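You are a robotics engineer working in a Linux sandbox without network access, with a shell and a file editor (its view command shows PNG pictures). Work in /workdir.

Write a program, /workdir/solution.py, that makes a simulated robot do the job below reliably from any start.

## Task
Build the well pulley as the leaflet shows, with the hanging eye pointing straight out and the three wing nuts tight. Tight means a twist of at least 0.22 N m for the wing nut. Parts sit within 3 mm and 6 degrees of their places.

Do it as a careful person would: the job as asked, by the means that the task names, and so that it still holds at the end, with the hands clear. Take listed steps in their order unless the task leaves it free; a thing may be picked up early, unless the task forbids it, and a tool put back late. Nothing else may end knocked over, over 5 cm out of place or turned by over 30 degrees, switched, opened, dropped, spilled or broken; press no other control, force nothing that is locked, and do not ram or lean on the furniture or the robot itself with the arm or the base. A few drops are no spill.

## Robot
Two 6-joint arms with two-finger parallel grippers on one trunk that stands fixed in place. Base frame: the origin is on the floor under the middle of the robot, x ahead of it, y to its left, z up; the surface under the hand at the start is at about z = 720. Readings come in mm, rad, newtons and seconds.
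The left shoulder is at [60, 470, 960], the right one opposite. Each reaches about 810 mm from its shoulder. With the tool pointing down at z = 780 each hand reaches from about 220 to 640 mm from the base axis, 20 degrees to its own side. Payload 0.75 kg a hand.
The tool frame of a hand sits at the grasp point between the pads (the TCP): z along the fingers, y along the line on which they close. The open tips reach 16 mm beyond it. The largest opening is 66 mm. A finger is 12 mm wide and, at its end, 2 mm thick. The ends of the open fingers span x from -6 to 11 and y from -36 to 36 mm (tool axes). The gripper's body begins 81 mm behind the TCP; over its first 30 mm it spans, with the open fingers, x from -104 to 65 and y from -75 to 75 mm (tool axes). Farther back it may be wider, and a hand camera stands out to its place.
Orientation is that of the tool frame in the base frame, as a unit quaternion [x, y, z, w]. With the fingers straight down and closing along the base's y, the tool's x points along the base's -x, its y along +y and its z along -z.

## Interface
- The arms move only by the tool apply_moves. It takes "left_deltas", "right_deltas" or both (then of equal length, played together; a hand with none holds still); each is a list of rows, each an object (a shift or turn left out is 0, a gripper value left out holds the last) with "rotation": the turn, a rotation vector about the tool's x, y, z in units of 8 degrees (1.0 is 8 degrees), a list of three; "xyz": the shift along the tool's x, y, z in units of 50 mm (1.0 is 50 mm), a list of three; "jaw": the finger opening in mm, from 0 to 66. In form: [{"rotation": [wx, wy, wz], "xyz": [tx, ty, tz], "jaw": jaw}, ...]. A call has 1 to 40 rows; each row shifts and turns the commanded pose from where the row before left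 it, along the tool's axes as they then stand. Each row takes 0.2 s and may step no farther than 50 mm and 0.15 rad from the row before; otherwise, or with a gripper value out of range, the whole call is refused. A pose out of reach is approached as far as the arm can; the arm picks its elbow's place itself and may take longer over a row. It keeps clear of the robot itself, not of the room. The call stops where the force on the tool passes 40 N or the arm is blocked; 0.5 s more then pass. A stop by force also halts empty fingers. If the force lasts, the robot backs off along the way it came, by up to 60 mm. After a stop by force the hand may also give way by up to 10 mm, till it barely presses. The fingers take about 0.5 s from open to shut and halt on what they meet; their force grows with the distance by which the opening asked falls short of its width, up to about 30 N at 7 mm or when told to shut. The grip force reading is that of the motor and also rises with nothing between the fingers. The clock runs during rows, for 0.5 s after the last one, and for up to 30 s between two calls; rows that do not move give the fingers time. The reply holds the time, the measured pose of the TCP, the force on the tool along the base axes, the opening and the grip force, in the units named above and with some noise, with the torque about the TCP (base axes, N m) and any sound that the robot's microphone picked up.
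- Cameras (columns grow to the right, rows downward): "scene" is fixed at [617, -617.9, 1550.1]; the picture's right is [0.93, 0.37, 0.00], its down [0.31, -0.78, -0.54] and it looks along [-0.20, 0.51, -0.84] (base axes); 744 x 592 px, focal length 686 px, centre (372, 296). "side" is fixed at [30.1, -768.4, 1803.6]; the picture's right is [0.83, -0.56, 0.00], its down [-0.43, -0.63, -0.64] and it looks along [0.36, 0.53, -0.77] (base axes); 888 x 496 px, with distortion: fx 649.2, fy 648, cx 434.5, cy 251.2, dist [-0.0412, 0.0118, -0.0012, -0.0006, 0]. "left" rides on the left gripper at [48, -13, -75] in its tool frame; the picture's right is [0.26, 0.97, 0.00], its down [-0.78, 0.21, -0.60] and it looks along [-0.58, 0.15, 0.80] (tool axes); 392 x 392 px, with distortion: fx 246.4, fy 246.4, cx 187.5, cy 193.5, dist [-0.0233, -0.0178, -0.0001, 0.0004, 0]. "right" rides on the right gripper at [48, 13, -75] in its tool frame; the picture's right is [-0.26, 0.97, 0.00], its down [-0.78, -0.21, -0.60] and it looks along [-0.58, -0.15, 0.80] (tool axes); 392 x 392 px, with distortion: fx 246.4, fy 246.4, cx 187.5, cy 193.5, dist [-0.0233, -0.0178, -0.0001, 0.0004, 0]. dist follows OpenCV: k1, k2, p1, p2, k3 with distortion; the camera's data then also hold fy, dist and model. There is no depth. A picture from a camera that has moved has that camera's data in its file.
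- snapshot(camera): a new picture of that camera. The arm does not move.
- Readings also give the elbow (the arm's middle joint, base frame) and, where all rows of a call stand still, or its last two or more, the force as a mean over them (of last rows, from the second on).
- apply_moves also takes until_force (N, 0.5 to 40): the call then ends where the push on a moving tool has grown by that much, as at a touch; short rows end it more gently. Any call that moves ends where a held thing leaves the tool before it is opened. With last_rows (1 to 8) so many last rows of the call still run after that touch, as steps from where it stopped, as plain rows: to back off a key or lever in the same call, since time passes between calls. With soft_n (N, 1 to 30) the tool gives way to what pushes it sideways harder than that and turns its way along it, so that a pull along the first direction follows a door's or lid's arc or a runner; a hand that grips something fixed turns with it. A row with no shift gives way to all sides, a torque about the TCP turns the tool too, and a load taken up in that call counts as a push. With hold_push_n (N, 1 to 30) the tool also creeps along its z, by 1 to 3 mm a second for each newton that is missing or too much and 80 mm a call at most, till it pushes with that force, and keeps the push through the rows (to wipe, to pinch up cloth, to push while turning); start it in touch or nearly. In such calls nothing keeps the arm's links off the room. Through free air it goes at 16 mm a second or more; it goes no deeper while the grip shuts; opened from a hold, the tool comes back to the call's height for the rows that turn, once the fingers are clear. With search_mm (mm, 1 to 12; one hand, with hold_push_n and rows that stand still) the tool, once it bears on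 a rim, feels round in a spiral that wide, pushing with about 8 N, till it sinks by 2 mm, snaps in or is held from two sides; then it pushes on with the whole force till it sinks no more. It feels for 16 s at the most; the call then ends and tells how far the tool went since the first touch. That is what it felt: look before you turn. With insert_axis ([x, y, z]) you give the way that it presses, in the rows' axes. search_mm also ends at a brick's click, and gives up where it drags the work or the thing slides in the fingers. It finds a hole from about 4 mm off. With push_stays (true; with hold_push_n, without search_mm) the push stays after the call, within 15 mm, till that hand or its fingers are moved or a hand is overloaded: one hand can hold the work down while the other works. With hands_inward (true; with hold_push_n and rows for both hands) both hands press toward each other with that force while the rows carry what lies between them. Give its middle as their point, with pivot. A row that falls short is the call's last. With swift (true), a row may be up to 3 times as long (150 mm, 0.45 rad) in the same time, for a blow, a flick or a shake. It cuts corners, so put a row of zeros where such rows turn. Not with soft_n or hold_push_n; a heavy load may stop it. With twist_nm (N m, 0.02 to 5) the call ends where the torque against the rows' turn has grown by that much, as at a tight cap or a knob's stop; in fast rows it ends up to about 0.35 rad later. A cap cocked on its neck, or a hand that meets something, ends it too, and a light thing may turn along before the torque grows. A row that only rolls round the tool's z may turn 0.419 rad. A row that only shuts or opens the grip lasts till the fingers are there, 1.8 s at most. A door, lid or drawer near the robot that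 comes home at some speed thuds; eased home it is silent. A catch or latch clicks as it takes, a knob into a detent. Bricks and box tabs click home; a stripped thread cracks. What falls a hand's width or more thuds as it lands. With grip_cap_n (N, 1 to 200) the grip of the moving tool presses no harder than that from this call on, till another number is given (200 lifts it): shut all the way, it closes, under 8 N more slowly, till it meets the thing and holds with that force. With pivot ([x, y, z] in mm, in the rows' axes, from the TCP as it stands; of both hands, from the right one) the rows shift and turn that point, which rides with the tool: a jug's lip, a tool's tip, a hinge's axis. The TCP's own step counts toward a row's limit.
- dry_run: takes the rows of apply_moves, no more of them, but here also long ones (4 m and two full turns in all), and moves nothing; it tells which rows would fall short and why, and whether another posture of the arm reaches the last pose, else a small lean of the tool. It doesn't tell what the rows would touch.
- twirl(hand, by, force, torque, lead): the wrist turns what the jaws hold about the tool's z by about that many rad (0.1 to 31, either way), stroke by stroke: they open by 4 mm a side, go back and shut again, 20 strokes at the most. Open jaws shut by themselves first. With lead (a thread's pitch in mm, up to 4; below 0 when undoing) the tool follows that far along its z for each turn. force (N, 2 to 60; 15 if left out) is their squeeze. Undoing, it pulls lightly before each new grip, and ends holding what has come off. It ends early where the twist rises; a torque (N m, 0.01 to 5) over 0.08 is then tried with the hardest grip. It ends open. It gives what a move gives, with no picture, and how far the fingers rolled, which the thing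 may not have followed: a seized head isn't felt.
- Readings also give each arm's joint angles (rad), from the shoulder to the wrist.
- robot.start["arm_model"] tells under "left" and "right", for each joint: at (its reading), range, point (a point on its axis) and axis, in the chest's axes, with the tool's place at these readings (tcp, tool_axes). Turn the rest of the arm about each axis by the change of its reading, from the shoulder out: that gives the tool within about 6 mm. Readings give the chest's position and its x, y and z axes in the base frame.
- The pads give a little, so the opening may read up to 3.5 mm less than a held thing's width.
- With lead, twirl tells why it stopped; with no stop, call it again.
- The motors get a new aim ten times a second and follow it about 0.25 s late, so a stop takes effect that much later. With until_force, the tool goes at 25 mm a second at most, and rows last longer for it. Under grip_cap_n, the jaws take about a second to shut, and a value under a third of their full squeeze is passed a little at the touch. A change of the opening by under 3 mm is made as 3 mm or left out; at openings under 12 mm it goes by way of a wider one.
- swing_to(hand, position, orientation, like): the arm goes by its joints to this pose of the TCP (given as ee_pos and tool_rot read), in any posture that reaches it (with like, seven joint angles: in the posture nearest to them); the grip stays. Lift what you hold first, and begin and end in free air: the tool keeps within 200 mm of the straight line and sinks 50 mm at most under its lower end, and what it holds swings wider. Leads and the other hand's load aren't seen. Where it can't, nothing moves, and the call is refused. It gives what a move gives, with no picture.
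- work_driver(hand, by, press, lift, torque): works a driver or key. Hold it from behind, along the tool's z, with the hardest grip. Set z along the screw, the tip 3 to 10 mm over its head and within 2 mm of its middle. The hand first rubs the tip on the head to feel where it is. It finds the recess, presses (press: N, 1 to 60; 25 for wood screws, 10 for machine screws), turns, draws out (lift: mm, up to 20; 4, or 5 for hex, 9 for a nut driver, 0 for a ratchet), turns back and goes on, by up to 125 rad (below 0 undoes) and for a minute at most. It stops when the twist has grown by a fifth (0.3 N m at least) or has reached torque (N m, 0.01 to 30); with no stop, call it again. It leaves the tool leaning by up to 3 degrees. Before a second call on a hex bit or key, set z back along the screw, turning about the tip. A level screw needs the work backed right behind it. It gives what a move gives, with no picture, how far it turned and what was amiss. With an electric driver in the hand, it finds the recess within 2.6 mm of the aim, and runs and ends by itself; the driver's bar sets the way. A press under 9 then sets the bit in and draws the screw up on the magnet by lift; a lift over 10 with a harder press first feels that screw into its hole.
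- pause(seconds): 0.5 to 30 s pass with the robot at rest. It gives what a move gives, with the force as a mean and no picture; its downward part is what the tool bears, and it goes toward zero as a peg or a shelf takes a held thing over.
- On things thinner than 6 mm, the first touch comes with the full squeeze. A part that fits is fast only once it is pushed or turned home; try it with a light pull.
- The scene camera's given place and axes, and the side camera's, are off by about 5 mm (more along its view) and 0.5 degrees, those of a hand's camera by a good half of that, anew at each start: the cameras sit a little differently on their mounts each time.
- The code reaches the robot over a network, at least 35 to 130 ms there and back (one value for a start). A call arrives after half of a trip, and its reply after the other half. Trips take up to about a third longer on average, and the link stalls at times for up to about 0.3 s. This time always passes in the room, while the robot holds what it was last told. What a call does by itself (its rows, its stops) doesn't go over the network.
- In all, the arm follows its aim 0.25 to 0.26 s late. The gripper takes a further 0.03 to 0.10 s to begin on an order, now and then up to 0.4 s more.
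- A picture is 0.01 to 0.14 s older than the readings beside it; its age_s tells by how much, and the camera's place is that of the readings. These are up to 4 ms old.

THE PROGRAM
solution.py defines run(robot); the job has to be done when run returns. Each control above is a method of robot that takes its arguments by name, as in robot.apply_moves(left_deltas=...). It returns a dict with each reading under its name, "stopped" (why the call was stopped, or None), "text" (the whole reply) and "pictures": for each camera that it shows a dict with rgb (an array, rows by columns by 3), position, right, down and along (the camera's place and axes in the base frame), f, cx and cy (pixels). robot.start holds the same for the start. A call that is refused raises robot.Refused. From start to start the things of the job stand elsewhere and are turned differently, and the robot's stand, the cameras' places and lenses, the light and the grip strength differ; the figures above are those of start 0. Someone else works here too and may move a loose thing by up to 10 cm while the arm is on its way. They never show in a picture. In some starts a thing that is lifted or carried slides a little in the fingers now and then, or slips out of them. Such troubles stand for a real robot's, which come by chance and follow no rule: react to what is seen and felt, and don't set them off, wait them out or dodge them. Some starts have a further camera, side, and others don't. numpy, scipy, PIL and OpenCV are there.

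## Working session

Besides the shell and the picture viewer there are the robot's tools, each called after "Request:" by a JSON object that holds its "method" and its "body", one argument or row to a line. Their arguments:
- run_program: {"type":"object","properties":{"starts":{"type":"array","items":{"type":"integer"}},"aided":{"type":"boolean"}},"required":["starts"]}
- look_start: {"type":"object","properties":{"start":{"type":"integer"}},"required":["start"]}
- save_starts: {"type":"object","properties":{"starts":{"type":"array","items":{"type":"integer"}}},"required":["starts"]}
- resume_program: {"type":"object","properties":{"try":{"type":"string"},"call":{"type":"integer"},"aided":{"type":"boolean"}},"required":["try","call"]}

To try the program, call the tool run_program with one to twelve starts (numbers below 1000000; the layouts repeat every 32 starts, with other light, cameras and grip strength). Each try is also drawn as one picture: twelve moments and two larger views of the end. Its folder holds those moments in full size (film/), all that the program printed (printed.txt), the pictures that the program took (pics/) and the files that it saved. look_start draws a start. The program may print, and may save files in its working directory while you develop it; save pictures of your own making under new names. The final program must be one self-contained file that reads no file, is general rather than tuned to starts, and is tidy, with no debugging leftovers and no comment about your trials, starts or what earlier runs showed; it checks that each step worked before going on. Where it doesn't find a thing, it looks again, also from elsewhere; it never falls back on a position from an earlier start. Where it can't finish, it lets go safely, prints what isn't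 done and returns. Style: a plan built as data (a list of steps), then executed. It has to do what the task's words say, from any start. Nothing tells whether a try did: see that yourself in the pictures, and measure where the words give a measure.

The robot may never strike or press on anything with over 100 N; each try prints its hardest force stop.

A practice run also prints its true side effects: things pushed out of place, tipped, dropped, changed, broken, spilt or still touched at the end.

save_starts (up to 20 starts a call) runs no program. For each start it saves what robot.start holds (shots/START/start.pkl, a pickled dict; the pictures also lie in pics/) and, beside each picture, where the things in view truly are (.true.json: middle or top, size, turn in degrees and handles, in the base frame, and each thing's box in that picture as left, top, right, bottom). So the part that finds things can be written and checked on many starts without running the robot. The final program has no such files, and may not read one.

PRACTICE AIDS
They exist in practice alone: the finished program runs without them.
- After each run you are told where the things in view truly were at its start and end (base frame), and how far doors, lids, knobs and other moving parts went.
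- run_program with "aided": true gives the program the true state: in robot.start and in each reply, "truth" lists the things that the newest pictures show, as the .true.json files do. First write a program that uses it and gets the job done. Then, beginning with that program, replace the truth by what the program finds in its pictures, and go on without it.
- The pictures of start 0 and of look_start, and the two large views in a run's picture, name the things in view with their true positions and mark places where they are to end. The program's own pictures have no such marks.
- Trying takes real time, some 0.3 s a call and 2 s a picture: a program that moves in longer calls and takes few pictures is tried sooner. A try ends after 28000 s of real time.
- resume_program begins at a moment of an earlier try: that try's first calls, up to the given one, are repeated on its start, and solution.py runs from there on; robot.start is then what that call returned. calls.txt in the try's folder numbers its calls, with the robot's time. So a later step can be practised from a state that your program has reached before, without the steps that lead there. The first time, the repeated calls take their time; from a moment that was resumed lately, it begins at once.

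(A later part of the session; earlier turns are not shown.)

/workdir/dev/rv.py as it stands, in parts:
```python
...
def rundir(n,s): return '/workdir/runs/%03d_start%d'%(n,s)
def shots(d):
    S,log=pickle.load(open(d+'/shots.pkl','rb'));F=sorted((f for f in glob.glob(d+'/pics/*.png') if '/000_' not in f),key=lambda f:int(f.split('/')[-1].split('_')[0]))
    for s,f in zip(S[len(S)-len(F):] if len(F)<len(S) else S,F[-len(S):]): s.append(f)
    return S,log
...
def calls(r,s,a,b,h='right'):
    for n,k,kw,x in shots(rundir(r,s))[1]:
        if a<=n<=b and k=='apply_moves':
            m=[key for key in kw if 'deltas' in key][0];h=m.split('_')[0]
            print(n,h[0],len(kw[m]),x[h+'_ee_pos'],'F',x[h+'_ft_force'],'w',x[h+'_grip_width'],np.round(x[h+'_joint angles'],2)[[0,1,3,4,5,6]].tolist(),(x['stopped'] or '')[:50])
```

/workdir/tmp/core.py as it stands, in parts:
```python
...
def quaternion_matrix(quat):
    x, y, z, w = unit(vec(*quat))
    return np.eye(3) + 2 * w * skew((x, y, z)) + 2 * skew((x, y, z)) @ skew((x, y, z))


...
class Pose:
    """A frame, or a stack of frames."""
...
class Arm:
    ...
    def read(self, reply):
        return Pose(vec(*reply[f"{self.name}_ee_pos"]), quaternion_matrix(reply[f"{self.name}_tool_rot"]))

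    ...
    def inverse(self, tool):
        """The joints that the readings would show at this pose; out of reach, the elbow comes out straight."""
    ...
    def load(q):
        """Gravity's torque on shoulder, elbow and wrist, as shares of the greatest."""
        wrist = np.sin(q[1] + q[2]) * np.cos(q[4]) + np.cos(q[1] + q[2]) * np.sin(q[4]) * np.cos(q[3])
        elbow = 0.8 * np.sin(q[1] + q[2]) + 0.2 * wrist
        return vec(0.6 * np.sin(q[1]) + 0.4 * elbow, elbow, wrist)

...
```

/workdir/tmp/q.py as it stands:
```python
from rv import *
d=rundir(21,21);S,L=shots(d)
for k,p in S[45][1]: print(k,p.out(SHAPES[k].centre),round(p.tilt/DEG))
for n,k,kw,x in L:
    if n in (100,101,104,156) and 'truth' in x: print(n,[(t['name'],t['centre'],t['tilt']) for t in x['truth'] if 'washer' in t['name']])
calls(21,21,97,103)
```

```bash
cd /workdir/dev; echo $PYTHONPATH; cp ../tmp/q.py q.py; python3 q.py
```

```text
mat [459.1 -26.6 722.5] 0
parts board [ 408.  -290.1  732.5] 0
wheel board [425.  258.1 729.5] 0
leaflet [643.4  -9.8 854. ] 0
studded strap [401.1 -50.6 752.4] 0
drilled strap [424.1 327.8 740.1] 1
wheel [420.5 182.8 743.3] 1
eye [ 473.4 -318.3  745. ] 5
washer [401.1 -50.9 730.9] 0
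washer [397.9 -47.5 786.8] 5
bush [ 496.8 -193.   736. ] 0
sleeve [ 411.5 -208.   747. ] 0
nut [ 337.1 -232.   742.6] 0
nut [ 454.7 -401.8  726.6] 118
nut [ 363.1 -356.1  735.6] 117
100 [('nylon washer', [437.0, -47.0, 729.0], 170), ('nylon washer', [410.0, -348.0, 739.0], 0)]
101 [('nylon washer', [437.0, -47.0, 729.0], 170), ('nylon washer', [410.0, -348.0, 739.0], 0)]
104 [('nylon washer', [437.0, -47.0, 729.0], 170), ('nylon washer', [410.0, -348.0, 739.0], 0)]
156 [('nylon washer', [438.0, -47.0, 729.0], 170), ('nylon washer', [407.0, -49.0, 731.0], 0)]
97 r 2 [413.4, -284.1, 755.4] F [-6.5, -3.5, 3.2] w 26.0 [0.5, 0.52, 1.95, -0.05, 0.61, 0.25] 
98 r 12 [414.3, -283.3, 801.8] F [0.5, -0.4, -5.2] w 26.0 [0.5, 0.4, 1.95, -0.05, 0.71, 0.24] 
100 r 26 [406.7, -40.9, 814.4] F [-1.7, -1.0, 0.4] w 0.0 [0.89, 0.84, 1.08, 0.0, 1.19, -0.44] stopped in row 26 (right hand): the held thing lef
101 r 9 [406.0, -39.5, 845.5] F [1.9, 2.1, -4.7] w 0.0 [0.89, 0.8, 1.05, 0.01, 1.26, -0.45] 
102 r 21 [344.1, -9.7, 852.4] F [5.1, 10.9, -2.7] w 65.8 [1.13, 0.73, 1.18, -0.32, 1.19, 1.55] 
```

```bash
cd /workdir/dev; cat > q.py <<'E'
from rv import *
d=rundir(21,4);S,L=shots(d)
for k,p in S[22][1][:5]: print(k,p.p,round(p.yaw/DEG))
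calls(21,4,56,68)
for n,k,kw,x in L:
    if n in (60,61,62,65) and 'truth' in x: print(n,[(t['name'],t['centre'],t['yaw'],t['tilt']) for t in x['truth'] if 'stud' in t['name'] or 'leaf' in t['name']], x['right_elbow'],x['left_elbow'],x['left_ee_pos'])
    if n==61: print(kw['right_deltas'][:7])
E
python3 q.py; cat ../runs/021_start4/printed.txt | cut -c1-400 | head
```

```text
mat [557.4 -34.3 720. ] -90
parts board [ 517.1 -292.4  720. ] -90
wheel board [535.4 253.8 720. ] -90
leaflet [655.1 -10.7 720. ] -90
studded strap [558.2 -34.1 743.9] -90
57 r 2 [553.9, -35.6, 774.7] F [-11.1, -9.9, 2.0] w 7.7 [0.74, 1.1, 0.76, -0.09, 0.89, 0.34] 
58 r 7 [551.2, -38.0, 779.4] F [3.9, 3.1, -8.8] w 7.7 [0.74, 1.09, 0.76, -0.08, 0.92, 0.34] 
59 r 7 [553.7, -35.6, 793.6] F [-1.4, -1.5, -8.3] w 7.7 [0.74, 1.07, 0.75, -0.09, 0.93, 0.34] 
61 r 15 [548.0, -38.4, 786.4] F [-11.5, -10.2, -2.2] w 7.7 [0.75, 1.06, 0.78, -0.09, 0.94, 0.35] stopped in row 5 (right hand): the force on the to
62 r 12 [541.6, -42.1, 791.6] F [-8.0, -7.4, -2.6] w 7.7 [0.74, 1.06, 0.75, -0.07, 1.01, 0.34] stopped in row 11 (right hand): the arm was blocke
63 r 11 [532.6, -46.8, 794.5] F [-12.0, -12.2, -1.7] w 7.7 [0.74, 1.06, 0.74, -0.05, 1.08, 0.33] stopped in row 11 (right hand): the arm was blocke
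64 r 10 [526.8, -48.9, 802.2] F [14.1, 13.3, -14.8] w 7.7 [0.74, 1.06, 0.71, -0.04, 1.15, 0.32] 
65 r 11 [527.2, -50.2, 803.3] F [-6.0, -6.1, -2.9] w 7.7 [0.74, 1.05, 0.71, -0.04, 1.16, 0.32] stopped in row 7 (right hand): the force on the to
66 r 31 [-11.0, -62.6, 872.3] F [-1.2, 8.8, -1.2] w 65.6 [1.75, 0.31, 1.81, -0.01, 0.98, -1.67] 
68 r 27 [47.6, -85.8, 862.0] F [-0.1, 6.6, -0.7] w 65.6 [1.59, 0.26, 1.92, 0.02, 0.94, 0.95] 
calls 78 cpu 35 ['61:the right hand stopped: stopped in row 5 (right hand): the force on th', '62:the right hand stopped: stopped in row 11 (right hand): the arm was bl', '63:the right hand stopped: stopped in row 11 (right hand): the arm was bl', '65:the right hand stopped: stopped in row 7 (right hand): the force on th', '75:row 1 steps farther than a row can; nothing moved', '75:row 1 steps farTraceback (most recent call last):
  File "/workdir/dev/q.py", line 6, in <module>
    if n in (60,61,62,65) and 'truth' in x: print(n,[(t['name'],t['centre'],t['yaw'],t['tilt']) for t in x['truth'] if 'stud' in t['name'] or 'leaf' in t['name']], x['right_elbow'],x['left_elbow'],x['left_ee_pos'])
                                                                                                                                                                    ~^^^^^^^^^^^^^^^
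KeyError: 'right_elbow'
```

View /workdir/runs/021_start4/film.png

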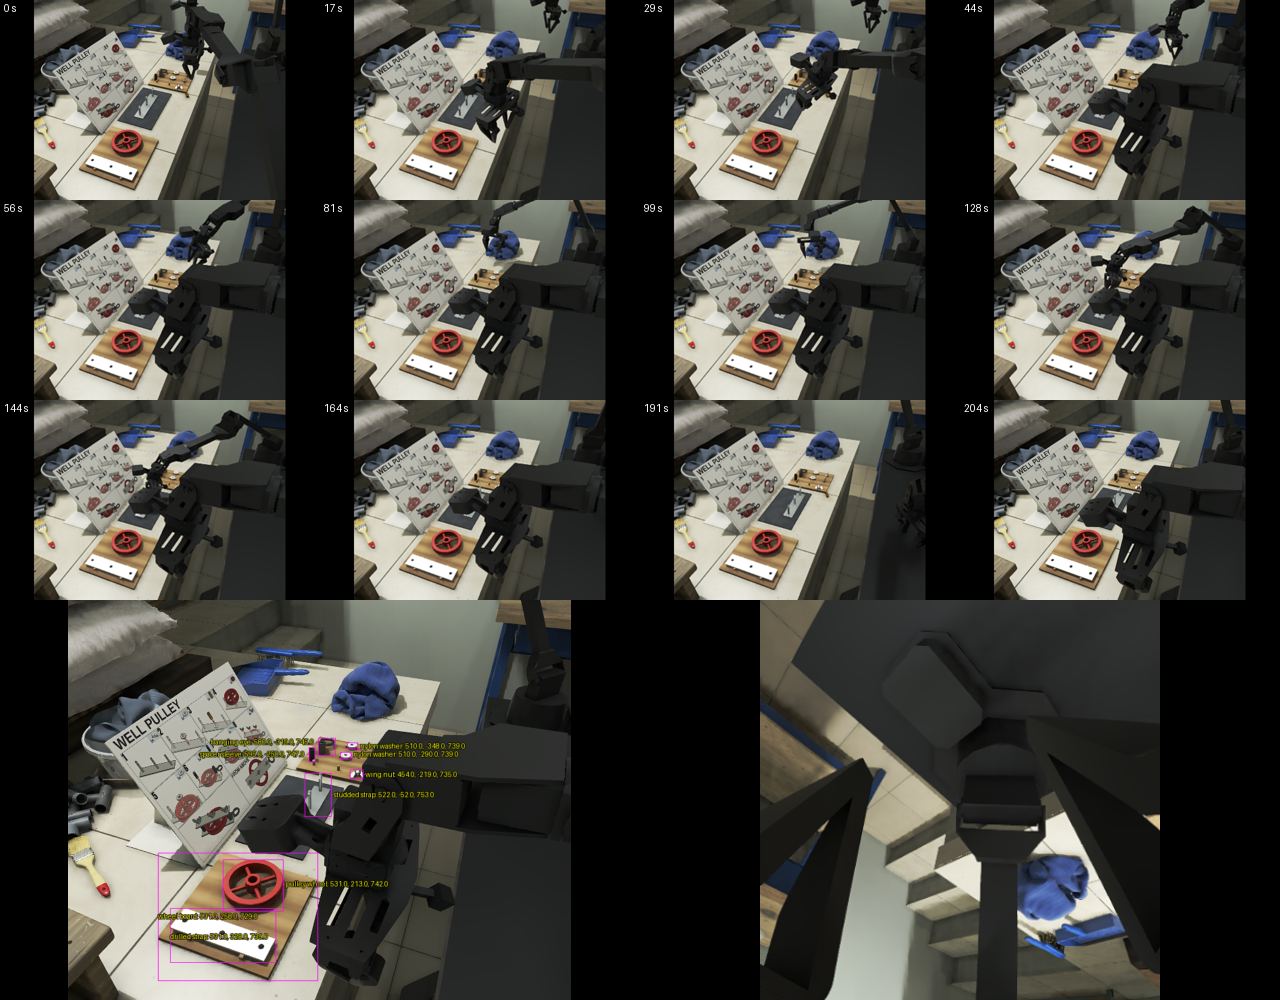

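```bash
cd /workdir/dev; cat >> rv.py <<'E'
def aims(r,s,a,b,h='right'):
    "commanded joints against measured ones, call by call"
    st=pickle.load(open(glob.glob(f'/workdir/shots/{s%32}/start.pkl')[0],'rb'));arm=Arm(st,h);cmd=None
    for n,k,kw,x in shots(rundir(r,s))[1]:
        if cmd is None: cmd=arm.read(st)
        if k!='apply_moves' or h+'_deltas' not in kw: continue
        path=[]
        for row in kw[h+'_deltas']:
            cmd=cmd@Pose(vec(*row.get('xyz',(0,0,0)))*50,rot(vec(*row.get('rotation',(0,0,0)))*8*DEG));path.append(arm.inverse(cmd))
        q=arm.inverse(arm.read(x))
        if a<=n<=b:
            i=int(x['stopped'].split('row ')[1].split()[0])-1 if x['stopped'] and 'row ' in x['stopped'] else -1
            print(n,len(path),'q',(q/DEG).round(1),'aim-q',((path[i]-q)/DEG).round(1),'F',x[h+'_ft_force'],'w',x[h+'_grip_width'],(x['stopped'] or '')[11:70])
        if x['stopped']: cmd=arm.read(x)
E
cat > q.py <<'E'
from rv import *
aims(21,4,44,66)
print()
aims(20,4,54,80)
E
python3 q.py;  grep -v "lowered left -\?0\.[0-6]" ../runs/020_start4/log.txt | cut -c1-220 | sed -n 14,30p; ls ../shots | wc -l
```

```text
44 6 q [42.3 71.3 32.8 -4.9 53.  19.2] aim-q [-0.1  0.2  0.5  0.7 -0.7 -0.4] F [-0.9, 0.2, 2.7] w 20.7 
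46 2 q [42.5 71.4 32.9 -4.9 52.9 19. ] aim-q [ 0.2  0.3 -0.3  0.7 -0.6 -0.3] F [-10.9, -9.7, 1.8] w 20.7 
47 2 q [42.5 71.8 32.7 -4.8 52.7 18.9] aim-q [ 0.2  0.1 -0.1  0.4 -0.7  0.3] F [-11.7, -11.4, 2.1] w 20.7 
48 2 q [42.5 71.9 33.  -4.9 52.1 19.6] aim-q [ 0.3  0.3  0.4  0.4 -0.5  0.1] F [2.7, 2.9, 3.4] w 20.7 
49 2 q [42.5 72.3 33.1 -5.1 52.  19.8] aim-q [ 0.2  0.1  0.2  0.5 -0.4 -0.1] F [-3.9, -3.5, 2.2] w 20.7 
50 2 q [42.6 72.5 33.1 -5.3 51.3 20. ] aim-q [ 0.2  0.3  0.3  0.6 -0.5 -0.4] F [4.0, 2.7, 1.8] w 20.7 
51 2 q [42.5 72.9 33.2 -5.  50.9 19.8] aim-q [-0.   0.2  0.1  0.6 -0.4 -0.3] F [-10.5, -7.9, 2.2] w 20.7 
52 2 q [42.5 73.1 33.1 -5.4 51.  19.9] aim-q [-0.   0.3 -0.3  0.7 -0.5 -0.4] F [-10.7, -10.0, 2.7] w 20.7 
53 2 q [42.5 73.5 33.1 -5.1 50.3 19.8] aim-q [ 0.   0.1 -0.3  0.8 -0.2 -0.4] F [-6.7, -5.5, 2.2] w 20.7 
54 2 q [42.6 73.9 32.9 -5.4 50.4 19.9] aim-q [ 0.1  0.1 -0.1  0.8 -0.3 -0.4] F [-12.8, -11.8, 1.9] w 20.7 
55 2 q [42.6 74.  32.5 -5.2 51.1 19.8] aim-q [-0.1 -0.   0.2  0.9 -0.6 -0.3] F [-12.7, -11.9, 2.0] w 20.7 
57 2 q [42.6 74.  32.5 -5.2 51.2 19.8] aim-q [-0.1 -0.1  0.3  0.9 -0.6 -0.3] F [-11.1, -9.9, 2.0] w 7.7 
58 7 q [42.4 73.4 32.6 -4.5 52.8 19.5] aim-q [ 0.  -3.2 -0.5  0.5  0.  -0.3] F [3.9, 3.1, -8.8] w 7.7 
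59 7 q [42.6 72.3 32.2 -5.3 53.3 19.8] aim-q [ 0.1 -3.3 -0.3  0.6 -0.2 -0.5] F [-1.4, -1.5, -8.3] w 7.7 
61 15 q [42.8 72.3 33.4 -5.4 53.6 20.1] aim-q [  0.8 -10.3   5.1   0.1  -3.    1.4] F [-11.5, -10.2, -2.2] w 7.7 row 5 (right hand): the force on the tool passed its limit 
62 12 q [42.7 72.2 31.7 -4.2 58.1 19.4] aim-q [ 0.1 -6.7 -0.5 -0.1  0.6 -0.3] F [-8.0, -7.4, -2.6] w 7.7 row 11 (right hand): the arm was blocked; the commanded pos
63 11 q [42.7 71.9 31.2 -3.2 62.  18.8] aim-q [-0.  -5.8 -1.8  0.1  0.8 -0.2] F [-12.0, -12.2, -1.7] w 7.7 row 11 (right hand): the arm was blocked; the commanded pos
64 10 q [42.7 71.7 29.7 -2.2 65.8 18.4] aim-q [ 0.1 -5.6 -0.9 -0.1  0.6 -0.1] F [14.1, 13.3, -14.8] w 7.7 
65 11 q [42.7 71.5 29.8 -2.6 66.  18.2] aim-q [ 0.1 -6.4 -1.2 -0.4  0.9  0.1] F [-6.0, -6.1, -2.9] w 7.7 row 7 (right hand): the force on the tool passed its limit 
66 31 q [100.   29.   92.3  -0.4  56.1 -95.5] aim-q [-0.2 -1.7 -0.   2.1  0.4 -1.4] F [-1.2, 8.8, -1.2] w 65.6 

54 2 q [42.6 73.  33.2 -5.7 51.  20.4] aim-q [ 0.1 -0.1  0.5  0.8 -0.3 -0.3] F [-3.8, -3.6, 1.3] w 20.7 
55 2 q [42.6 73.4 33.2 -5.5 51.  20.2] aim-q [-0.2 -0.2  0.4  1.1 -0.7 -0.7] F [-11.7, -11.4, 2.0] w 20.7 
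56 2 q [42.4 73.8 33.1 -5.3 50.9 20. ] aim-q [-0.1 -0.1  0.5  0.9 -1.  -0.4] F [-7.6, -6.8, 3.8] w 20.7 
57 2 q [42.5 73.7 33.4 -5.  49.9 19.7] aim-q [ 0.2 -0.1  0.3  0.6 -0.6 -0.2] F [0.6, 0.7, 2.8] w 20.7 
59 2 q [42.4 73.7 33.5 -4.9 49.8 19.7] aim-q [ 0.2 -0.1  0.3  0.5 -0.5 -0.2] F [4.3, 4.3, 5.7] w 7.7 
60 7 q [42.5 72.7 33.8 -4.5 51.7 19. ] aim-q [ 0.1 -3.3 -0.4  0.6 -0.2  0. ] F [4.5, 2.5, -8.7] w 7.7 
62 15 q [43.  71.6 36.7 -5.4 50.6 20.7] aim-q [ 0.6 -9.4  3.4  0.3 -2.1  0.7] F [-11.7, -10.5, -2.1] w 7.7 row 5 (right hand): the force on the tool passed its limit 
63 14 q [42.9 67.1 34.9 -3.9 56.2 19.8] aim-q [ 0.2 -3.  -0.2 -0.3  0.2 -0. ] F [-0.6, 0.0, -8.9] w 7.7 
64 14 q [ 45.6  54.1  62.7 -20.5  48.3  62.4] aim-q [ 0.3 -2.7  0.8 -0.6 -0.1  0.5] F [9.6, 9.5, -6.4] w 7.7 
66 12 q [ 45.7  57.1  63.8 -21.5  45.   63.9] aim-q [ 0.2  0.6  0.1 -0.2  0.4  0. ] F [0.2, 0.6, -0.6] w 7.7 
67 2 q [ 45.6  58.   63.6 -21.4  45.3  63.3] aim-q [ 0.   0.5 -0.6  0.1  0.7 -0. ] F [-9.0, -9.4, -0.6] w 7.7 
68 2 q [ 45.5  58.6  62.7 -20.8  45.4  63.3] aim-q [ 0.1  0.3 -0.1 -0.5  0.1  0.8] F [-8.6, -8.0, -1.4] w 7.7 
69 2 q [ 45.5  58.6  63.  -20.9  44.8  63.8] aim-q [ 0.4  0.3  0.5 -0.8  0.2  0.7] F [1.9, 1.9, -0.2] w 7.7 
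70 2 q [ 45.6  58.7  63.2 -21.1  44.6  64. ] aim-q [ 0.5  0.5  0.3 -0.9  0.4  0.7] F [2.0, 1.0, 0.4] w 7.7 
71 2 q [ 45.6  58.7  63.3 -21.4  44.5  63.9] aim-q [ 0.5  0.7  0.2 -1.   0.5  0.8] F [1.8, 1.5, 0.0] w 7.7 
72 2 q [ 45.6  58.8  63.3 -21.5  44.5  63.9] aim-q [ 0.4  0.8  0.2 -1.  -0.   1. ] F [-5.4, -6.7, 4.1] w 7.7 
73 2 q [ 45.8  58.9  63.2 -22.5  44.5  65. ] aim-q [ 0.2  0.7  0.4 -0.  -0.  -0.1] F [-1.7, -2.4, 1.7] w 21.6 
74 12 q [ 45.8  54.   62.6 -20.8  49.4  62.1] aim-q [ 0.3 -1.8 -0.3 -0.2  0.6  0.3] F [-1.2, -2.6, -4.6] w 21.6 
75 12 q [41.  52.9 51.7  1.8 75.6  4.6] aim-q [ 0.3 -1.4 -0.3 -0.3  0.4  0.4] F [-1.5, -1.4, -5.5] w 66.0 
77 19 q [ 28.2  59.7  44.   17.3  78.1 -92. ] aim-q [ 0.1  0.3  0.5 -0.4 -0.3  0.5] F [-5.1, -1.8, 1.0] w 66.0 
79 6 q [ 35.7  56.9  41.2   1.5  82.1 -80.5] aim-q [ 0.3 -1.7 -0.2 -0.4  0.1  0.5] F [-2.0, -1.7, -4.9] w 66.0 
[37|17] Done: find the kit. t100 cpu32
[41|19]  inspect studded strap [558 -33 752] y-90 t0 s0.87 TRUE[554 -31 753] y-90 t0
[41|19]  plan 351 0.1s right cost 0.77 w8 tilt 24 rise 0.0
[61|23]  took w7.7 studded strap [554 -36 759] y-90 t0 s0.97 TRUE[550 -33 759] y-90 t1
[62|23] TROUBLE  the right hand stopped: stopped in row 5 (right hand): the force on the tool passed its limit at 40 N (the readings are from after the stop); the commanded pose is now the measured one t148 cpu33
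[62|23]  recover
[72|24]   lowered left 2.1 F4
[72|24]  let go studded strap [498 -98 753] y-120 t0 s0.94 TRUE[494 -96 753] y-120 t0 F4 handtilt 23
[82|28]  inspect studded strap [498 -98 753] y-120 t0 s0.86 TRUE[494 -96 753] y-120 t0
[82|28]  plan 351 0.2s right cost 0.25 w8 tilt 12 rise 0.0
[99|32]  took w7.7 studded strap [ 495 -101  762] y-121 t0 s0.86 TRUE[491 -99 762] y-120 t0
[108|33]   lowered left 1.8 F3
[108|33]  let go studded strap [500 -41 752] y-90 t0 s0.81 TRUE[496 -39 753] y-90 t0 F3 handtilt 11
[115|35]  inspect studded strap [500 -42 753] y-90 t0 s0.91 TRUE[496 -39 753] y-90 t0
[115|35] Done: lay the studded strap on the mat. t237 cpu36
[120|37]  inspect washer [ 513 -293  740] y-6 t1 s0.86 TRUE[ 510 -290  739] y-90 t0
[120|37]  plan 24 0.5s right cost 0.44 w28 tilt 12 rise 0.0
32
```

```bash
cd /workdir/dev; cat > q.py <<'E'
from rv import *
aims(21,12,458,545)
E
python3 q.py | cut -c1-200
```

```text
459 28 q [ 60.6  31.2 115.4 -68.2  37.4 -52.3] aim-q [ 1.6  7.   1.5 -4.7 -1.   3.7] F [1.2, 2.4, 3.5] w 28.8 
461 16 q [ 61.   30.2 116.5 -70.4  36.2 -49.1] aim-q [ 2.5 12.4  1.5 -8.8 -1.8  7.6] F [0.2, 1.8, 3.6] w 28.8 
463 2 q [ 61.1  30.2 116.5 -70.6  36.1 -49. ] aim-q [  3.2  12.8   2.7 -10.5  -3.    9.5] F [0.3, 1.2, 3.1] w 28.8 
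464 2 q [ 61.1  30.3 116.5 -70.4  36.3 -49.1] aim-q [  3.7  13.6   3.5 -11.5  -4.   10.3] F [0.8, 1.3, 3.2] w 28.8 
465 2 q [ 61.1  30.3 116.6 -70.6  36.2 -49. ] aim-q [  4.3  14.5   4.2 -12.1  -4.8  11. ] F [-0.1, 1.1, 3.4] w 28.8 
466 3 q [ 61.8  21.2 116.5 -60.4  40.7 -62.6] aim-q [ 4.1 11.7  4.6 -8.7 -6.1  7.7] F [-0.2, -1.2, -4.6] w 28.8 
467 2 q [ 61.9  21.1 114.2 -53.   46.6 -72.9] aim-q [ 4.  11.7  4.6 -5.9 -6.9  4.8] F [0.2, -2.3, -4.8] w 28.8 
468 2 q [ 62.1  21.1 114.2 -53.1  47.3 -72.9] aim-q [ 4.  11.7  5.1 -6.2 -7.1  4.9] F [1.4, -0.7, -4.8] w 28.8 
469 2 q [ 62.1  21.1 114.2 -52.7  47.3 -73.5] aim-q [ 4.  11.7  5.2 -6.8 -7.4  5.6] F [0.6, 0.1, -2.5] w 28.8 
470 2 q [ 62.2  16.4 114.1 -53.7  47.4 -72.2] aim-q [ 3.9 10.8  5.3 -6.  -7.5  5.1] F [1.0, 2.0, -2.7] w 28.8 
471 2 q [ 62.4  12.8 114.2 -50.9  51.1 -76.6] aim-q [ 3.6 10.1  5.2 -4.  -7.2  2.6] F [0.0, -0.6, -5.3] w 28.8 
472 2 q [ 62.4  10.9 110.6 -49.5  52.8 -79.4] aim-q [ 3.4  9.7  5.2 -3.  -6.9  2.1] F [0.3, -1.1, -6.8] w 28.8 
473 2 q [ 62.6   8.4 107.6 -47.2  57.4 -83.5] aim-q [ 3.2  8.9  5.8 -1.9 -7.3  0.8] F [-0.5, 0.0, -5.1] w 28.8 
474 2 q [ 62.9   6.4 105.  -45.5  61.8 -86.9] aim-q [ 2.9  8.4  6.4 -1.2 -7.8  0.1] F [0.0, -0.9, -5.3] w 28.8 
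475 27 q [48.3 50.8 48.6 -3.  61.2 -0.9] aim-q [ 5.3  9.5  7.7 -0.4 -7.4 -1.8] F [-8.7, -9.1, -1.3] w 66.0 
477 35 q [ 11.3 -18.9 115.8   4.1  77.4   2.5] aim-q [ 8.   9.5  3.9 -7.8 -5.3  1.6] F [5.7, 1.6, 1.5] w 66.0 
481 28 q [ 45.8  29.2 104.5  -3.3  43.2  -9.9] aim-q [ 4.  13.6  3.1 -3.3 -6.5 -1.5] F [-4.2, -4.9, 1.9] w 66.0 
483 22 q [ 45.7  33.4  99.7  -2.1  44.  110.7] aim-q [ 4.  13.5  2.7 -3.  -5.5 -1.6] F [-4.0, -4.2, 1.5] w 66.0 
485 20 q [ 65.2  38.2 112.2 -67.3  45.3 120.4] aim-q [ 4.8 14.7  4.  -8.7 -5.6  8.4] F [0.1, 2.0, 1.8] w 28.8 
487 10 q [ 65.6  42.5 113.6 -72.1  43.4 127.1] aim-q [  4.9  15.1   3.6 -10.1  -4.8   9.8] F [0.3, 2.4, 2.5] w 28.8 
489 2 q [ 65.6  43.6 113.5 -73.2  43.7 128.2] aim-q [  4.9  15.1   2.8 -10.4  -4.3  10.1] F [-1.8, -5.7, 4.1] w 28.8 
490 2 q [ 65.5  44.6 113.2 -74.   44.1 129.1] aim-q [  5.   15.    2.8 -10.4  -4.4  10.1] F [-2.7, -4.9, 4.3] w 28.8 
491 2 q [ 65.6  44.6 113.3 -75.2  44.  129.7] aim-q [  5.   15.3   2.8 -10.1  -4.2  10.3] F [-0.5, -2.7, 2.7] w 28.8 
492 2 q [ 65.5  45.1 114.1 -77.3  43.9 132.4] aim-q [ 4.7 15.5  3.  -9.9 -4.1  9.6] F [1.8, 3.1, 2.0] w 28.8 
493 2 q [ 65.4  46.2 113.7 -78.3  43.7 133.5] aim-q [  4.8  15.4   2.2 -10.2  -3.8  10.2] F [-2.7, -4.4, 4.4] w 28.8 
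494 2 q [ 65.4  46.7 113.3 -78.8  43.7 135.3] aim-q [  5.2  15.8   2.2 -10.9  -3.7  10.4] F [-8.4, -8.8, 14.4] w 27.6 
495 2 q [ 65.7  47.  113.3 -79.3  44.3 136. ] aim-q [  4.9  15.9   2.  -11.1  -4.2  10.6] F [-11.9, -12.5, 19.8] w 27.2 
496 2 q [ 65.7  47.1 113.2 -79.5  44.4 136.5] aim-q [  4.6  16.1   2.  -11.2  -4.6  10.5] F [-17.2, -10.6, 23.5] w 26.8 
497 2 q [ 65.7  47.1 113.2 -79.5  44.4 136.5] aim-q [  4.6  15.8   2.  -10.9  -4.6  10.1] F [-16.7, -12.0, 22.1] w 26.4 
498 2 q [ 65.7  47.1 113.2 -79.5  44.4 136.5] aim-q [  4.6  15.8   2.  -10.9  -4.6  10.1] F [-16.0, -10.5, 23.5] w 26.4 
499 2 q [ 65.7  47.1 113.2 -79.5  44.4 136.5] aim-q [  4.6  15.8   2.  -10.9  -4.6  10.1] F [-15.3, -11.4, 22.9] w 26.4 
500 2 q [ 65.7  47.1 113.2 -79.5  44.4 136.5] aim-q [  4.6  15.8   2.1 -10.9  -4.6  10.2] F [-16.7, -10.7, 22.3] w 26.4 
501 2 q [ 65.8  47.1 113.2 -79.4  44.4 136.4] aim-q [  4.6  16.1   2.  -11.3  -4.7  10.6] F [-16.2, -12.0, 25.4] w 26.4 
503 2 q [ 65.7  47.3 113.  -80.   44.  136.6] aim-q [  4.7  16.    2.2 -10.7  -4.3  10.4] F [-8.0, -7.1, 13.6] w 14.8 
504 12 q [ 65.9  39.3 113.3 -73.8  46.8 124.8] aim-q [ 4.9 12.7  4.2 -9.4 -4.8  9.6] F [1.9, 2.8, -6.1] w 14.8 
506 40 q [  59.4   68.6   46.   -51.5   26.4 -114.1] aim-q [ 5.8 10.4  6.6 -9.1 -6.   9.9] F [-4.4, -7.3, 3.9] w 14.8 
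507 6 q [  59.3   70.1   45.8  -51.    26.4 -114.2] aim-q [ 5.8 10.5  6.8 -9.6 -5.9 10. ] F [-2.4, -5.9, 2.5] w 14.8 
509 9 q [  59.9   70.5   46.3  -52.2   25.5 -112.4] aim-q [ 6.4  8.2  7.7 -9.9 -6.5 10.9] F [7.3, 10.4, -3.1] w 14.8 
511 2 q [  59.9   70.    47.3  -52.5   24.8 -111.2] aim-q [ 6.8  8.2  7.7 -9.6 -6.7 10.8] F [7.5, 8.9, -2.8] w 14.8 
512 2 q [  60.5   69.4   48.3  -51.4   24.4 -112.4] aim-q [  6.6   7.9   7.6 -10.7  -6.5  12. ] F [8.7, 11.2, -4.7] w 14.8 
513 2 q [  60.6   68.8   48.8  -51.7   24.1 -111.6] aim-q [  6.5   7.6   7.4 -10.7  -6.2  12.1] F [6.9, 10.1, -6.5] w 14.8 
514 2 q [  60.7   68.2   48.8  -52.8   24.  -110.4] aim-q [  6.1   7.7   7.5 -10.1  -5.8  11.1] F [4.5, 8.2, -5.1] w 14.8 
515 2 q [  60.7   68.1   48.7  -51.2   24.8 -112.4] aim-q [  6.    7.6   7.5 -11.3  -6.3  12.4] F [-0.2, -1.5, -3.4] w 14.8 
516 2 q [  60.8   68.1   48.7  -52.2   24.5 -110.9] aim-q [  5.8   7.5   7.5 -11.3  -6.7  12. ] F [1.7, 3.2, -4.4] w 14.8 
517 2 q [  60.6   67.9   48.7  -51.6   24.4 -112.2] aim-q [  5.8   7.6   7.4 -12.1  -6.6  12.8] F [0.8, 3.6, -4.5] w 14.8 
518 2 q [  60.6   67.9   49.3  -54.3   23.6 -109.1] aim-q [  5.8  10.4   6.9 -10.6  -6.   11.3] F [1.3, 4.5, 1.9] w 14.8 
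519 2 q [  60.5   68.1   49.   -53.2   23.7 -110. ] aim-q [  5.9  10.5   6.4 -11.7  -5.8  12.3] F [-5.3, -10.7, 3.0] w 14.8 
520 2 q [  60.6   68.5   48.7  -54.5   23.7 -109. ] aim-q [  6.   10.3   6.6 -11.   -5.9  11.9] F [-4.4, -10.5, 3.2] w 14.8 
521 2 q [  60.6   68.6   48.4  -53.6   24.  -109.7] aim-q [  5.8  10.3   6.9 -11.7  -6.2  12.4] F [-3.8, -6.0, 1.9] w 14.8 
522 2 q [  60.5   68.6   48.6  -54.8   23.7 -108.6] aim-q [  5.8  10.5   6.8 -10.6  -5.9  11.2] F [-1.3, -0.2, 2.1] w 14.8 
523 2 q [  60.5   68.6   48.6  -54.8   23.7 -108.5] aim-q [  5.8  10.6   6.8 -11.1  -6.1  11.9] F [-1.0, -0.6, 2.7] w 14.8 
524 2 q [  60.5   68.8   48.6  -54.8   23.7 -108.5] aim-q [  5.9  10.6   6.7 -11.1  -6.1  11.8] F [-2.8, -3.1, 2.9] w 14.8 
525 2 q [  60.6   68.9   48.6  -54.6   23.6 -108.7] aim-q [  6.   10.1   6.6 -10.9  -5.9  11.5] F [-1.6, -4.3, 2.1] w 14.8 
527 9 q [  60.7   65.8   48.8  -51.8   25.5 -112. ] aim-q [ 5.8  7.2  8.  -9.  -6.2  9.8] F [4.2, 8.0, -5.8] w 14.8 
528 39 q [ 35.3  64.9  55.6  31.7  36.  -48.7] aim-q [ 4.3 12.6  1.9 -1.3 -2.9 -4.8] F [1.7, 0.6, 1.1] w 14.8 
530 18 q [ 34.3  68.3  53.3  34.7  35.1 -52.4] aim-q [ 4.  12.7  0.7 -1.2 -2.4 -5.3] F [-11.0, -6.8, 2.5] w 14.8 
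531 2 q [ 34.1  68.3  53.3  36.7  35.  -54.8] aim-q [ 4.  12.7  0.6 -1.  -2.4 -5.2] F [-2.2, -1.4, 2.5] w 14.8 
532 2 q [ 33.9  68.4  52.4  37.9  36.  -55.8] aim-q [ 4.2 12.7  0.4 -1.3 -2.2 -5. ] F [-10.5, -6.9, 2.8] w 14.8 
533 2 q [ 33.9  68.4  51.5  38.   36.6 -56.1] aim-q [ 4.4 12.7  0.3 -1.3 -1.9 -4.8] F [-10.7, -7.6, 2.8] w 14.8 
534 2 q [ 33.9  68.3  51.5  38.   36.7 -55.8] aim-q [ 4.4 12.8  0.3 -1.6 -1.7 -4.6] F [-10.9, -7.0, 2.9] w 14.8 
535 2 q [ 34.   68.3  51.4  38.   36.8 -55.7] aim-q [ 4.4 12.8  0.3 -1.5 -1.8 -4.8] F [-10.1, -6.2, 1.5] w 14.8 
536 2 q [ 33.9  68.6  50.7  37.8  37.2 -55.5] aim-q [ 4.4 12.5  1.  -1.2 -2.3 -5.2] F [-11.1, -7.6, 2.6] w 14.8 
537 2 q [ 33.9  68.7  50.6  37.8  37.2 -55.4] aim-q [ 4.4 12.4  1.1 -1.2 -2.4 -5.3] F [-9.5, -6.7, 3.3] w 14.8 
538 2 q [ 33.9  68.7  50.6  38.   36.8 -55.8] aim-q [ 4.4 12.4  1.1 -1.3 -2.5 -4.9] F [-5.5, -4.1, 2.9] w 14.8 
539 2 q [ 34.1  68.7  50.5  37.9  36.8 -55.7] aim-q [ 4.2 12.4  1.1 -1.  -2.1 -5.3] F [-1.6, -1.7, 1.4] w 14.8 
540 2 q [ 34.1  68.7  50.5  37.9  36.8 -55.7] aim-q [ 4.  12.3  1.1 -0.9 -2.2 -5.4] F [-7.7, -5.3, 2.9] w 14.8 
541 2 q [ 34.1  68.7  50.5  37.8  36.6 -55.7] aim-q [ 4.  12.4  1.1 -0.7 -2.1 -5.5] F [-11.2, -6.5, 1.7] w 14.8 
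542 2 q [ 34.   68.8  50.2  37.7  37.  -55.6] aim-q [ 4.  12.3  1.3 -0.6 -2.6 -5.7] F [-4.8, -2.1, 1.2] w 28.8 
543 13 q [ 33.7  64.5  52.2  29.7  40.8 -39.8] aim-q [ 4.7  9.6  1.9 -1.3 -2.7 -4.8] F [0.7, 1.0, -4.7] w 28.8 
544 16 q [ 33.8  64.1  49.8  31.1  40.5 -41.2] aim-q [ 4.9  9.4  2.1 -1.2 -2.9 -4.9] F [2.0, 1.7, -3.6] w 28.8 
545 8 q [ 45.   59.1  44.3   5.9  65.8 -27.9] aim-q [ 5.6  7.5  6.6 -1.  -5.8 -2.7] F [1.2, 0.6, -3.6] w 65.6 
```

```bash
cd /workdir; sed -n 457,468p runs/021_start12/calls.txt | cut -c1-400; cd dev; cat > q.py <<'E'
from rv import *
d=rundir(21,12);S,L=shots(d)
for n,k,kw,x in L:
    if n in (459,461,463): print(n,{a:b for a,b in x.items() if a not in('truth',) and not a.startswith('left')})
st=pickle.load(open('/workdir/shots/12/start.pkl','rb'));print(st.keys());print(st['text'][:1500])
E
python3 q.py
```

```text
457 632.5 s apply_moves
458 632.6 s snapshot
459 638.9 s apply_moves
460 638.9 s snapshot
461 641.2 s apply_moves
462 641.2 s snapshot
463 642.2 s apply_moves
464 642.9 s apply_moves
465 643.7 s apply_moves
466 644.8 s apply_moves
467 645.8 s apply_moves
468 646.8 s apply_moves
459 {'stopped': None, 'time': 638.9, 'right_ee_pos': [341.6, -199.9, 813.9], 'right_tool_rot': [0.942, -0.076, 0.326, 0.005], 'right_ft_force': [1.2, 2.4, 3.5], 'right_wrist_torque': [-0.19, -0.08, -0.14], 'right_grip_width': 28.8, 'right_finger_force': 0.0, 'right_joint angles': [1.058, 0.349, 0.0, 2.21, -1.196, 0.653, -0.909], 'right_elbow': [138.0, -331.9, 1222.0], 'right hand out of reach, approached as far as the arm can': "row 23 (row 23: the arm would meet the robot's body; short by 10.0 mm and 0.035 rad)", "right joints allow a turn about the tool's z of": [3.84, -2.094], 'chest position': [0.2, -0.0, 959.9], 'chest axes': [[1.0, 0.0, 0.0], [0.0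, 1.0, 0.0], [0.0, 0.0, 1.0]]}
461 {'stopped': None, 'time': 641.2, 'right_ee_pos': [338.5, -196.3, 817.1], 'right_tool_rot': [0.941, -0.079, 0.329, -0.014], 'right_ft_force': [0.2, 1.8, 3.6], 'right_wrist_torque': [-0.13, -0.08, -0.13], 'right_grip_width': 28.8, 'right_finger_force': 0.0, 'right_joint angles': [1.066, 0.332, 0.0, 2.229, -1.232, 0.632, -0.855], 'right_elbow': [135.0, -335.0, 1224.0], 'right hand out of reach, approached as far as the arm can': "row 8 (row 8: the arm would meet the robot's body; short by 4.0 mm and 0.017 rad)", "right joints allow a turn about the tool's z of": [3.84, -2.094], 'chest position': [0.2, -0.0, 959.9], 'chest axes': [[1.0, 0.0, 0.0], [0.0, 1.0, 0.0], [0.0, 0.0, 1.0]]}
463 {'stopped': None, 'time': 642.2, 'right_ee_pos': [338.3, -196.4, 816.8], 'right_tool_rot': [0.941, -0.078, 0.329, -0.014], 'right_ft_force': [0.3, 1.2, 3.1], 'right_wrist_torque': [-0.12, -0.04, -0.16], 'right_grip_width': 28.8, 'right_finger_force': 0.1, 'right_joint angles': [1.066, 0.332, 0.0, 2.229, -1.232, 0.632, -0.855], 'right_elbow': [135.0, -335.0, 1224.0], 'right hand out of reach, approached as far as the arm can': "row 1 (row 1: the arm would meet the robot's body; short by 11.0 mm and 0.035 rad)", "right joints allow a turn about the tool's z of": [3.84, -2.094], 'chest position': [0.2, -0.0, 959.9], 'chest axes': [[1.0, 0.0, 0.0], [0.0, 1.0, 0.0], [0.0, 0.0, 1.0]]}
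dict_keys(['stopped', 'text', 'time', 'left_ee_pos', 'left_tool_rot', 'left_ft_force', 'left_wrist_torque', 'left_grip_width', 'left_finger_force', 'left_joint angles', 'left_elbow', 'right_ee_pos', 'right_tool_rot', 'right_ft_force', 'right_wrist_torque', 'right_grip_width', 'right_finger_force', 'right_joint angles', 'right_elbow', 'chest position', 'chest axes', 'pictures', 'arm_model'])
time: 0.0
left_ee_pos: [348.0, 63.8, 970.1]
left_tool_rot: [0.001, 1.0, 0.006, -0.004]
left_ft_force: [0.4, 0.3, 0.2]
left_wrist_torque: [-0.01, 0.02, 0.02]
left_grip_width: 66.0
left_finger_force: 0.0
left_joint angles: [0.955, 0.524, 0.0, 1.115, 0.0, 1.517, 0.951]
left_elbow: [176.9, 306.1, 1190.1]
right_ee_pos: [317.6, -156.5, 1054.7]
right_tool_rot: [-0.001, 1.0, -0.005, -0.003]
right_ft_force: [0.2, -0.8, 0.5]
right_wrist_torque: [-0.02, -0.02, -0.02]
right_grip_width: 66.0
right_finger_force: 0.0
right_joint angles: [0.883, 0.166, 0.0, 1.377, -0.002, 1.611, 0.881]
right_elbow: [128.0, -385.8, 1246.1]
chest position: [0.2, -0.0, 959.9]
chest axes: [[1.0, -0.0002, 0.0], [0.0002, 1.0, 0.0], [0.0, 0.0, 1.0]]
```

View /workdir/runs/021_start12/film.png

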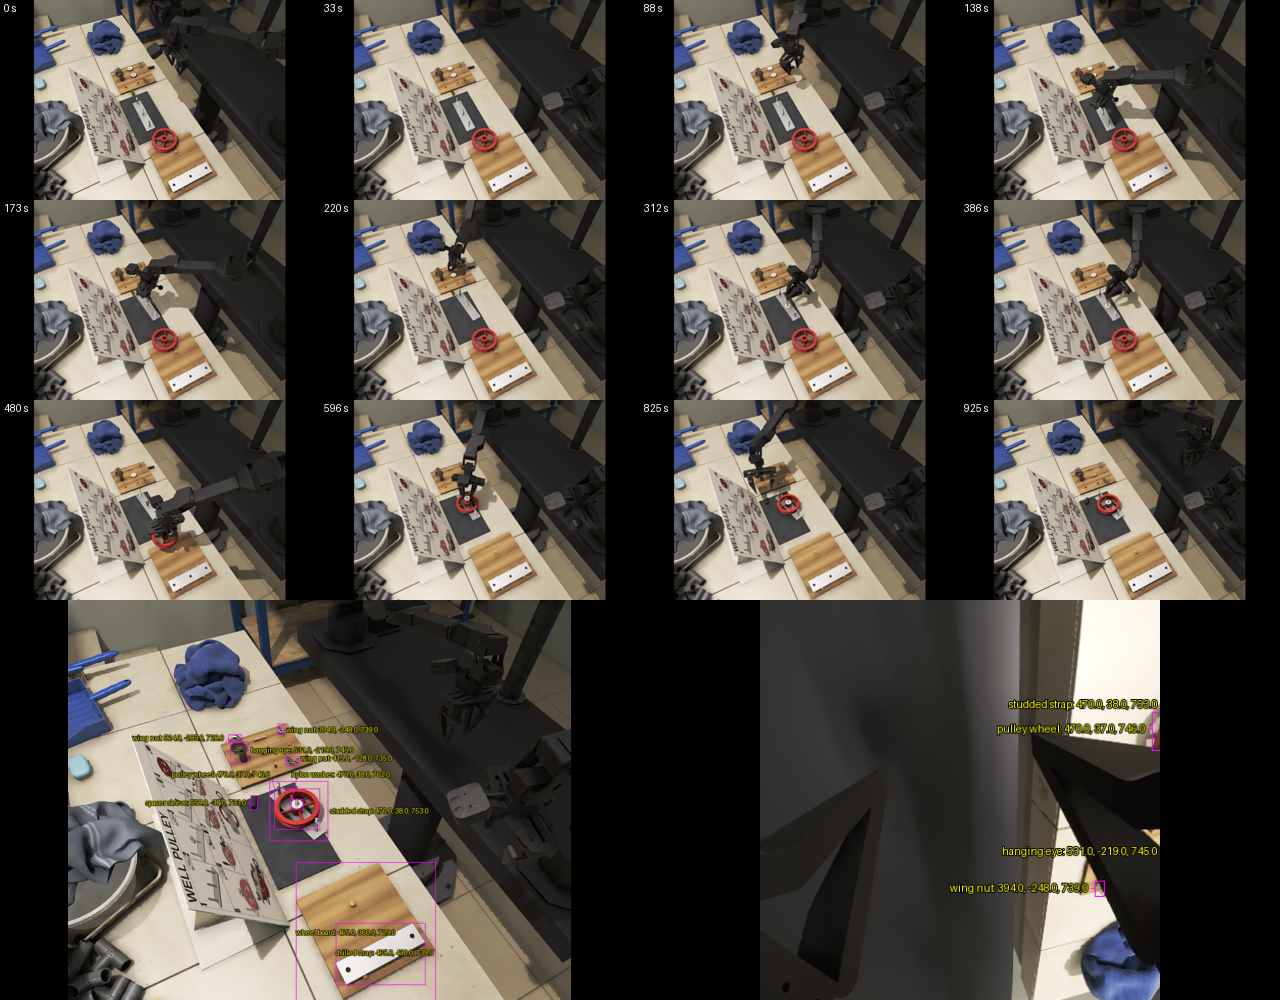

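```bash
cd /workdir/dev; cat > q.py <<'E'
from rv import *
import collections
C=collections.Counter();ex={}
for f in sorted(glob.glob('/workdir/runs/*/shots.pkl')):
    try: L=pickle.load(open(f,'rb'))[1]
    except Exception as e: print(f,'bad');continue
    for n,k,kw,x in L:
        for a,b in x.items():
            C[a]+=1;ex.setdefault(a,(f[14:26],n,str(b)[:120]))
            if 'out of reach' in a:
                h=a.split()[0];R=quaternion_matrix(x[h+'_tool_rot'])
                print(f[14:26],n,h,x[h+'_ee_pos'],'z',R[:,2].round(2),'x',R[:,0].round(2),b[:110])
for a in C: print(C[a],a,ex[a] if C[a]<3000 else '')
E
python3 q.py | cut -c1-260
```

```text
017_start21/ 346 left [570.7, 321.7, 1000.3] z [-0.2 -0.1 -1. ] x [-0.8  0.6  0.1] row 15 (row 15: the arm is stretched; short by 5.0 mm and 0.017 rad)
021_start12/ 459 right [341.6, -199.9, 813.9] z [ 0.6 -0.1 -0.8] x [ 0.8 -0.1  0.6] row 23 (row 23: the arm would meet the robot's body; short by 10.0 mm and 0.035 rad)
021_start12/ 461 right [338.5, -196.3, 817.1] z [ 0.6 -0.  -0.8] x [ 0.8 -0.2  0.6] row 8 (row 8: the arm would meet the robot's body; short by 4.0 mm and 0.017 rad)
021_start12/ 463 right [338.3, -196.4, 816.8] z [ 0.6 -0.  -0.8] x [ 0.8 -0.2  0.6] row 1 (row 1: the arm would meet the robot's body; short by 11.0 mm and 0.035 rad)
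021_start12/ 464 right [338.1, -196.6, 816.7] z [ 0.6 -0.  -0.8] x [ 0.8 -0.2  0.6] row 1 (row 1: the arm would meet the robot's body; short by 10.0 mm and 0.035 rad)
021_start12/ 465 right [337.9, -196.8, 816.3] z [ 0.6 -0.  -0.8] x [ 0.8 -0.2  0.6] row 1 (row 1: the arm would meet the robot's body; short by 12.0 mm and 0.035 rad)
021_start12/ 562 right [554.4, -32.6, 875.6] z [ 0.3  0.1 -0.9] x [-0.9 -0.3 -0.3] row 2 (row 2: joint 2 at its end (1 is at the shoulder); short by 18.0 mm and 0.035 rad)
021_start12/ 564 right [559.0, -42.3, 870.5] z [ 0.3  0.1 -0.9] x [-0.9 -0.3 -0.3] row 1 (row 1: joint 2 at its end (1 is at the shoulder); short by 36.0 mm and 0.105 rad)
021_start12/ 566 right [558.1, -43.6, 863.1] z [ 0.3  0.1 -0.9] x [-0.9 -0.3 -0.3] row 1 (row 1: joint 2 at its end (1 is at the shoulder); short by 46.0 mm and 0.105 rad)
021_start12/ 571 right [558.9, -33.8, 855.9] z [ 0.3  0.1 -0.9] x [-0.9 -0.3 -0.3] row 3 (row 3: joint 2 at its end (1 is at the shoulder); short by 38.0 mm and 0.017 rad)
021_start12/ 573 left [569.5, 96.6, 820.1] z [ 0.2 -0.1 -1. ] x [-0.4  0.9 -0.2] row 8 (row 8: the arm would meet the other arm; short by 2.0 mm and 0.07 rad)
021_start12/ 575 right [551.7, -30.7, 845.3] z [ 0.3  0.1 -0.9] x [-0.9 -0.3 -0.3] row 1 (row 1: joint 2 at its end (1 is at the shoulder); short by 16.0 mm and 0.017 rad)
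021_start12/ 580 right [576.6, -56.1, 816.7] z [ 0.3  0.1 -0.9] x [-0.9 -0.2 -0.3] row 3 (row 3: joint 2 at its end (1 is at the shoulder); short by 9.0 mm and 0.017 rad)
021_start12/ 587 right [173.2, 112.1, 938.3] z [ 0.2  0.  -1. ] x [-0.1  1.   0. ] row 6 (row 6: the arm is stretched; short by 14.0 mm and 0.087 rad)
021_start12/ 589 right [195.2, 107.9, 944.4] z [ 0.1  0.1 -1. ] x [0.1 1.  0.1] row 2 (row 2: joint 3, 6 at its end (1 is at the shoulder); short by 10.0 mm and 0.07 rad)
021_start12/ 590 right [115.5, 126.6, 930.1] z [ 0.2  0.1 -1. ] x [-0.1  1.   0.1] row 6 (row 6: the arm is stretched; short by 7.0 mm and 0.017 rad)
021_start4/s 70 right [64.3, -56.2, 852.9] z [-0.1  0.1 -1. ] x [-0.5 -0.9 -0. ] row 8 (row 8: the arm would meet the robot's body; short by 8.0 mm and 0.105 rad)
021_start4/s 72 right [-80.0, -398.5, 1112.5] z [-0.  -0.2 -1. ] x [-0.8  0.5 -0.1] row 38 (row 38: joint 6 at its end (1 is at the shoulder); short by 6.0 mm and 0.017 rad)
021_start4/s 73 right [-80.8, -398.4, 1113.1] z [-0.1 -0.2 -1. ] x [-0.8  0.5 -0.1] row 1 (row 1: joint 6 at its end (1 is at the shoulder); short by 5.0 mm and 0.017 rad)
021_start4/s 74 left [55.8, 118.1, 851.6] z [-0.2 -0.1 -1. ] x [ 0.8  0.5 -0.2] row 34 (row 34: the arm would meet the robot's body; short by 11.0 mm and 0.052 rad)
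8769 stopped 
1278 text ('008_start21/', 1, 'time: 2.4\nleft_ee_pos: [288.9, 4.3, 936.4]\nleft_tool_rot: [0.002, 1.0, 0.005, -0.003]\nleft_ft_force: [1.1, -2.3, 0.8]\nle')
6852 time 
6852 left_ee_pos 
6852 left_tool_rot 
6852 left_ft_force 
6852 left_wrist_torque 
6852 left_grip_width 
6852 left_finger_force 
6852 left_joint angles 
6852 left_elbow 
6852 right_ee_pos 
6852 right_tool_rot 
6852 right_ft_force 
6852 right_wrist_torque 
6852 right_grip_width 
6852 right_finger_force 
6852 right_joint angles 
6852 right_elbow 
5756 right joints allow a turn about the tool's z of 
6852 chest position 
6852 chest axes 
8769 truth 
1917 taken ('008_start21/', 2, '')
605 left_mean force ('008_start21/', 30, '[0.07, -0.09, -0.32]')
605 right_mean force ('008_start21/', 30, '[-0.34, -0.25, 5.79]')
1096 left joints allow a turn about the tool's z of ('011_start21/', 2, '[3.665, -2.269]')
3 left hand out of reach, approached as far as the arm can ('017_start21/', 346, 'row 15 (row 15: the arm is stretched; short by 5.0 mm and 0.017 rad)')
2 stopped in row 9 (right hand) ('018_start21/', 445, 'the held thing left the tool; the commanded pose is now the measured one')
4 stopped in row 10 (right hand) ('020_start21/', 122, 'the held thing left the tool; the commanded pose is now the measured one')
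4 stopped in row 11 (right hand) ('020_start21/', 588, 'the torque grew by the amount asked; the commanded pose is now the measured one')
2 stopped in row 26 (right hand) ('020_start3/s', 565, 'the torque grew by the amount asked; the commanded pose is now the measured one')
1 stopped in row 1 (right hand) ('020_start3/s', 777, 'the held thing left the tool; the commanded pose is now the measured one')
1 stopped in row 13 (right hand) ('020_start3/s', 796, 'the torque grew by the amount asked; the commanded pose is now the measured one')
2 stopped in row 3 (right hand) ('020_start3/s', 834, 'the held thing left the tool; the commanded pose is now the measured one')
1 stopped in row 12 (right hand) ('020_start3/s', 856, 'the torque grew by the amount asked; the commanded pose is now the measured one')
520 stops so far ('020_start4/s', 62, '1, the hardest at 40 N')
2 stopped in row 5 (right hand) ('020_start4/s', 62, 'the force on the tool passed its limit at 40 N (the readings are from after the stop); the commanded pose is now the mea')
17 right hand out of reach, approached as far as the arm can ('021_start12/', 459, "row 23 (row 23: the arm would meet the robot's body; short by 10.0 mm and 0.035 rad)")
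1 stopped in row 9 (left hand) ('021_start12/', 573, 'the arm was blocked (hand on the other arm); the commanded pose is now the measured one')
1 stopped in row 27 (right hand) ('021_start3/s', 581, 'the torque grew by the amount asked; the commanded pose is now the measured one')
1 stopped in row 28 (right hand) ('021_start3/s', 1063, 'the torque grew by the amount asked; the commanded pose is now the measured one')
1 stopped in row 7 (right hand) ('021_start4/s', 65, 'the force on the tool passed its limit at 40 N (the readings are from after the stop); the commanded pose is now the mea')
```

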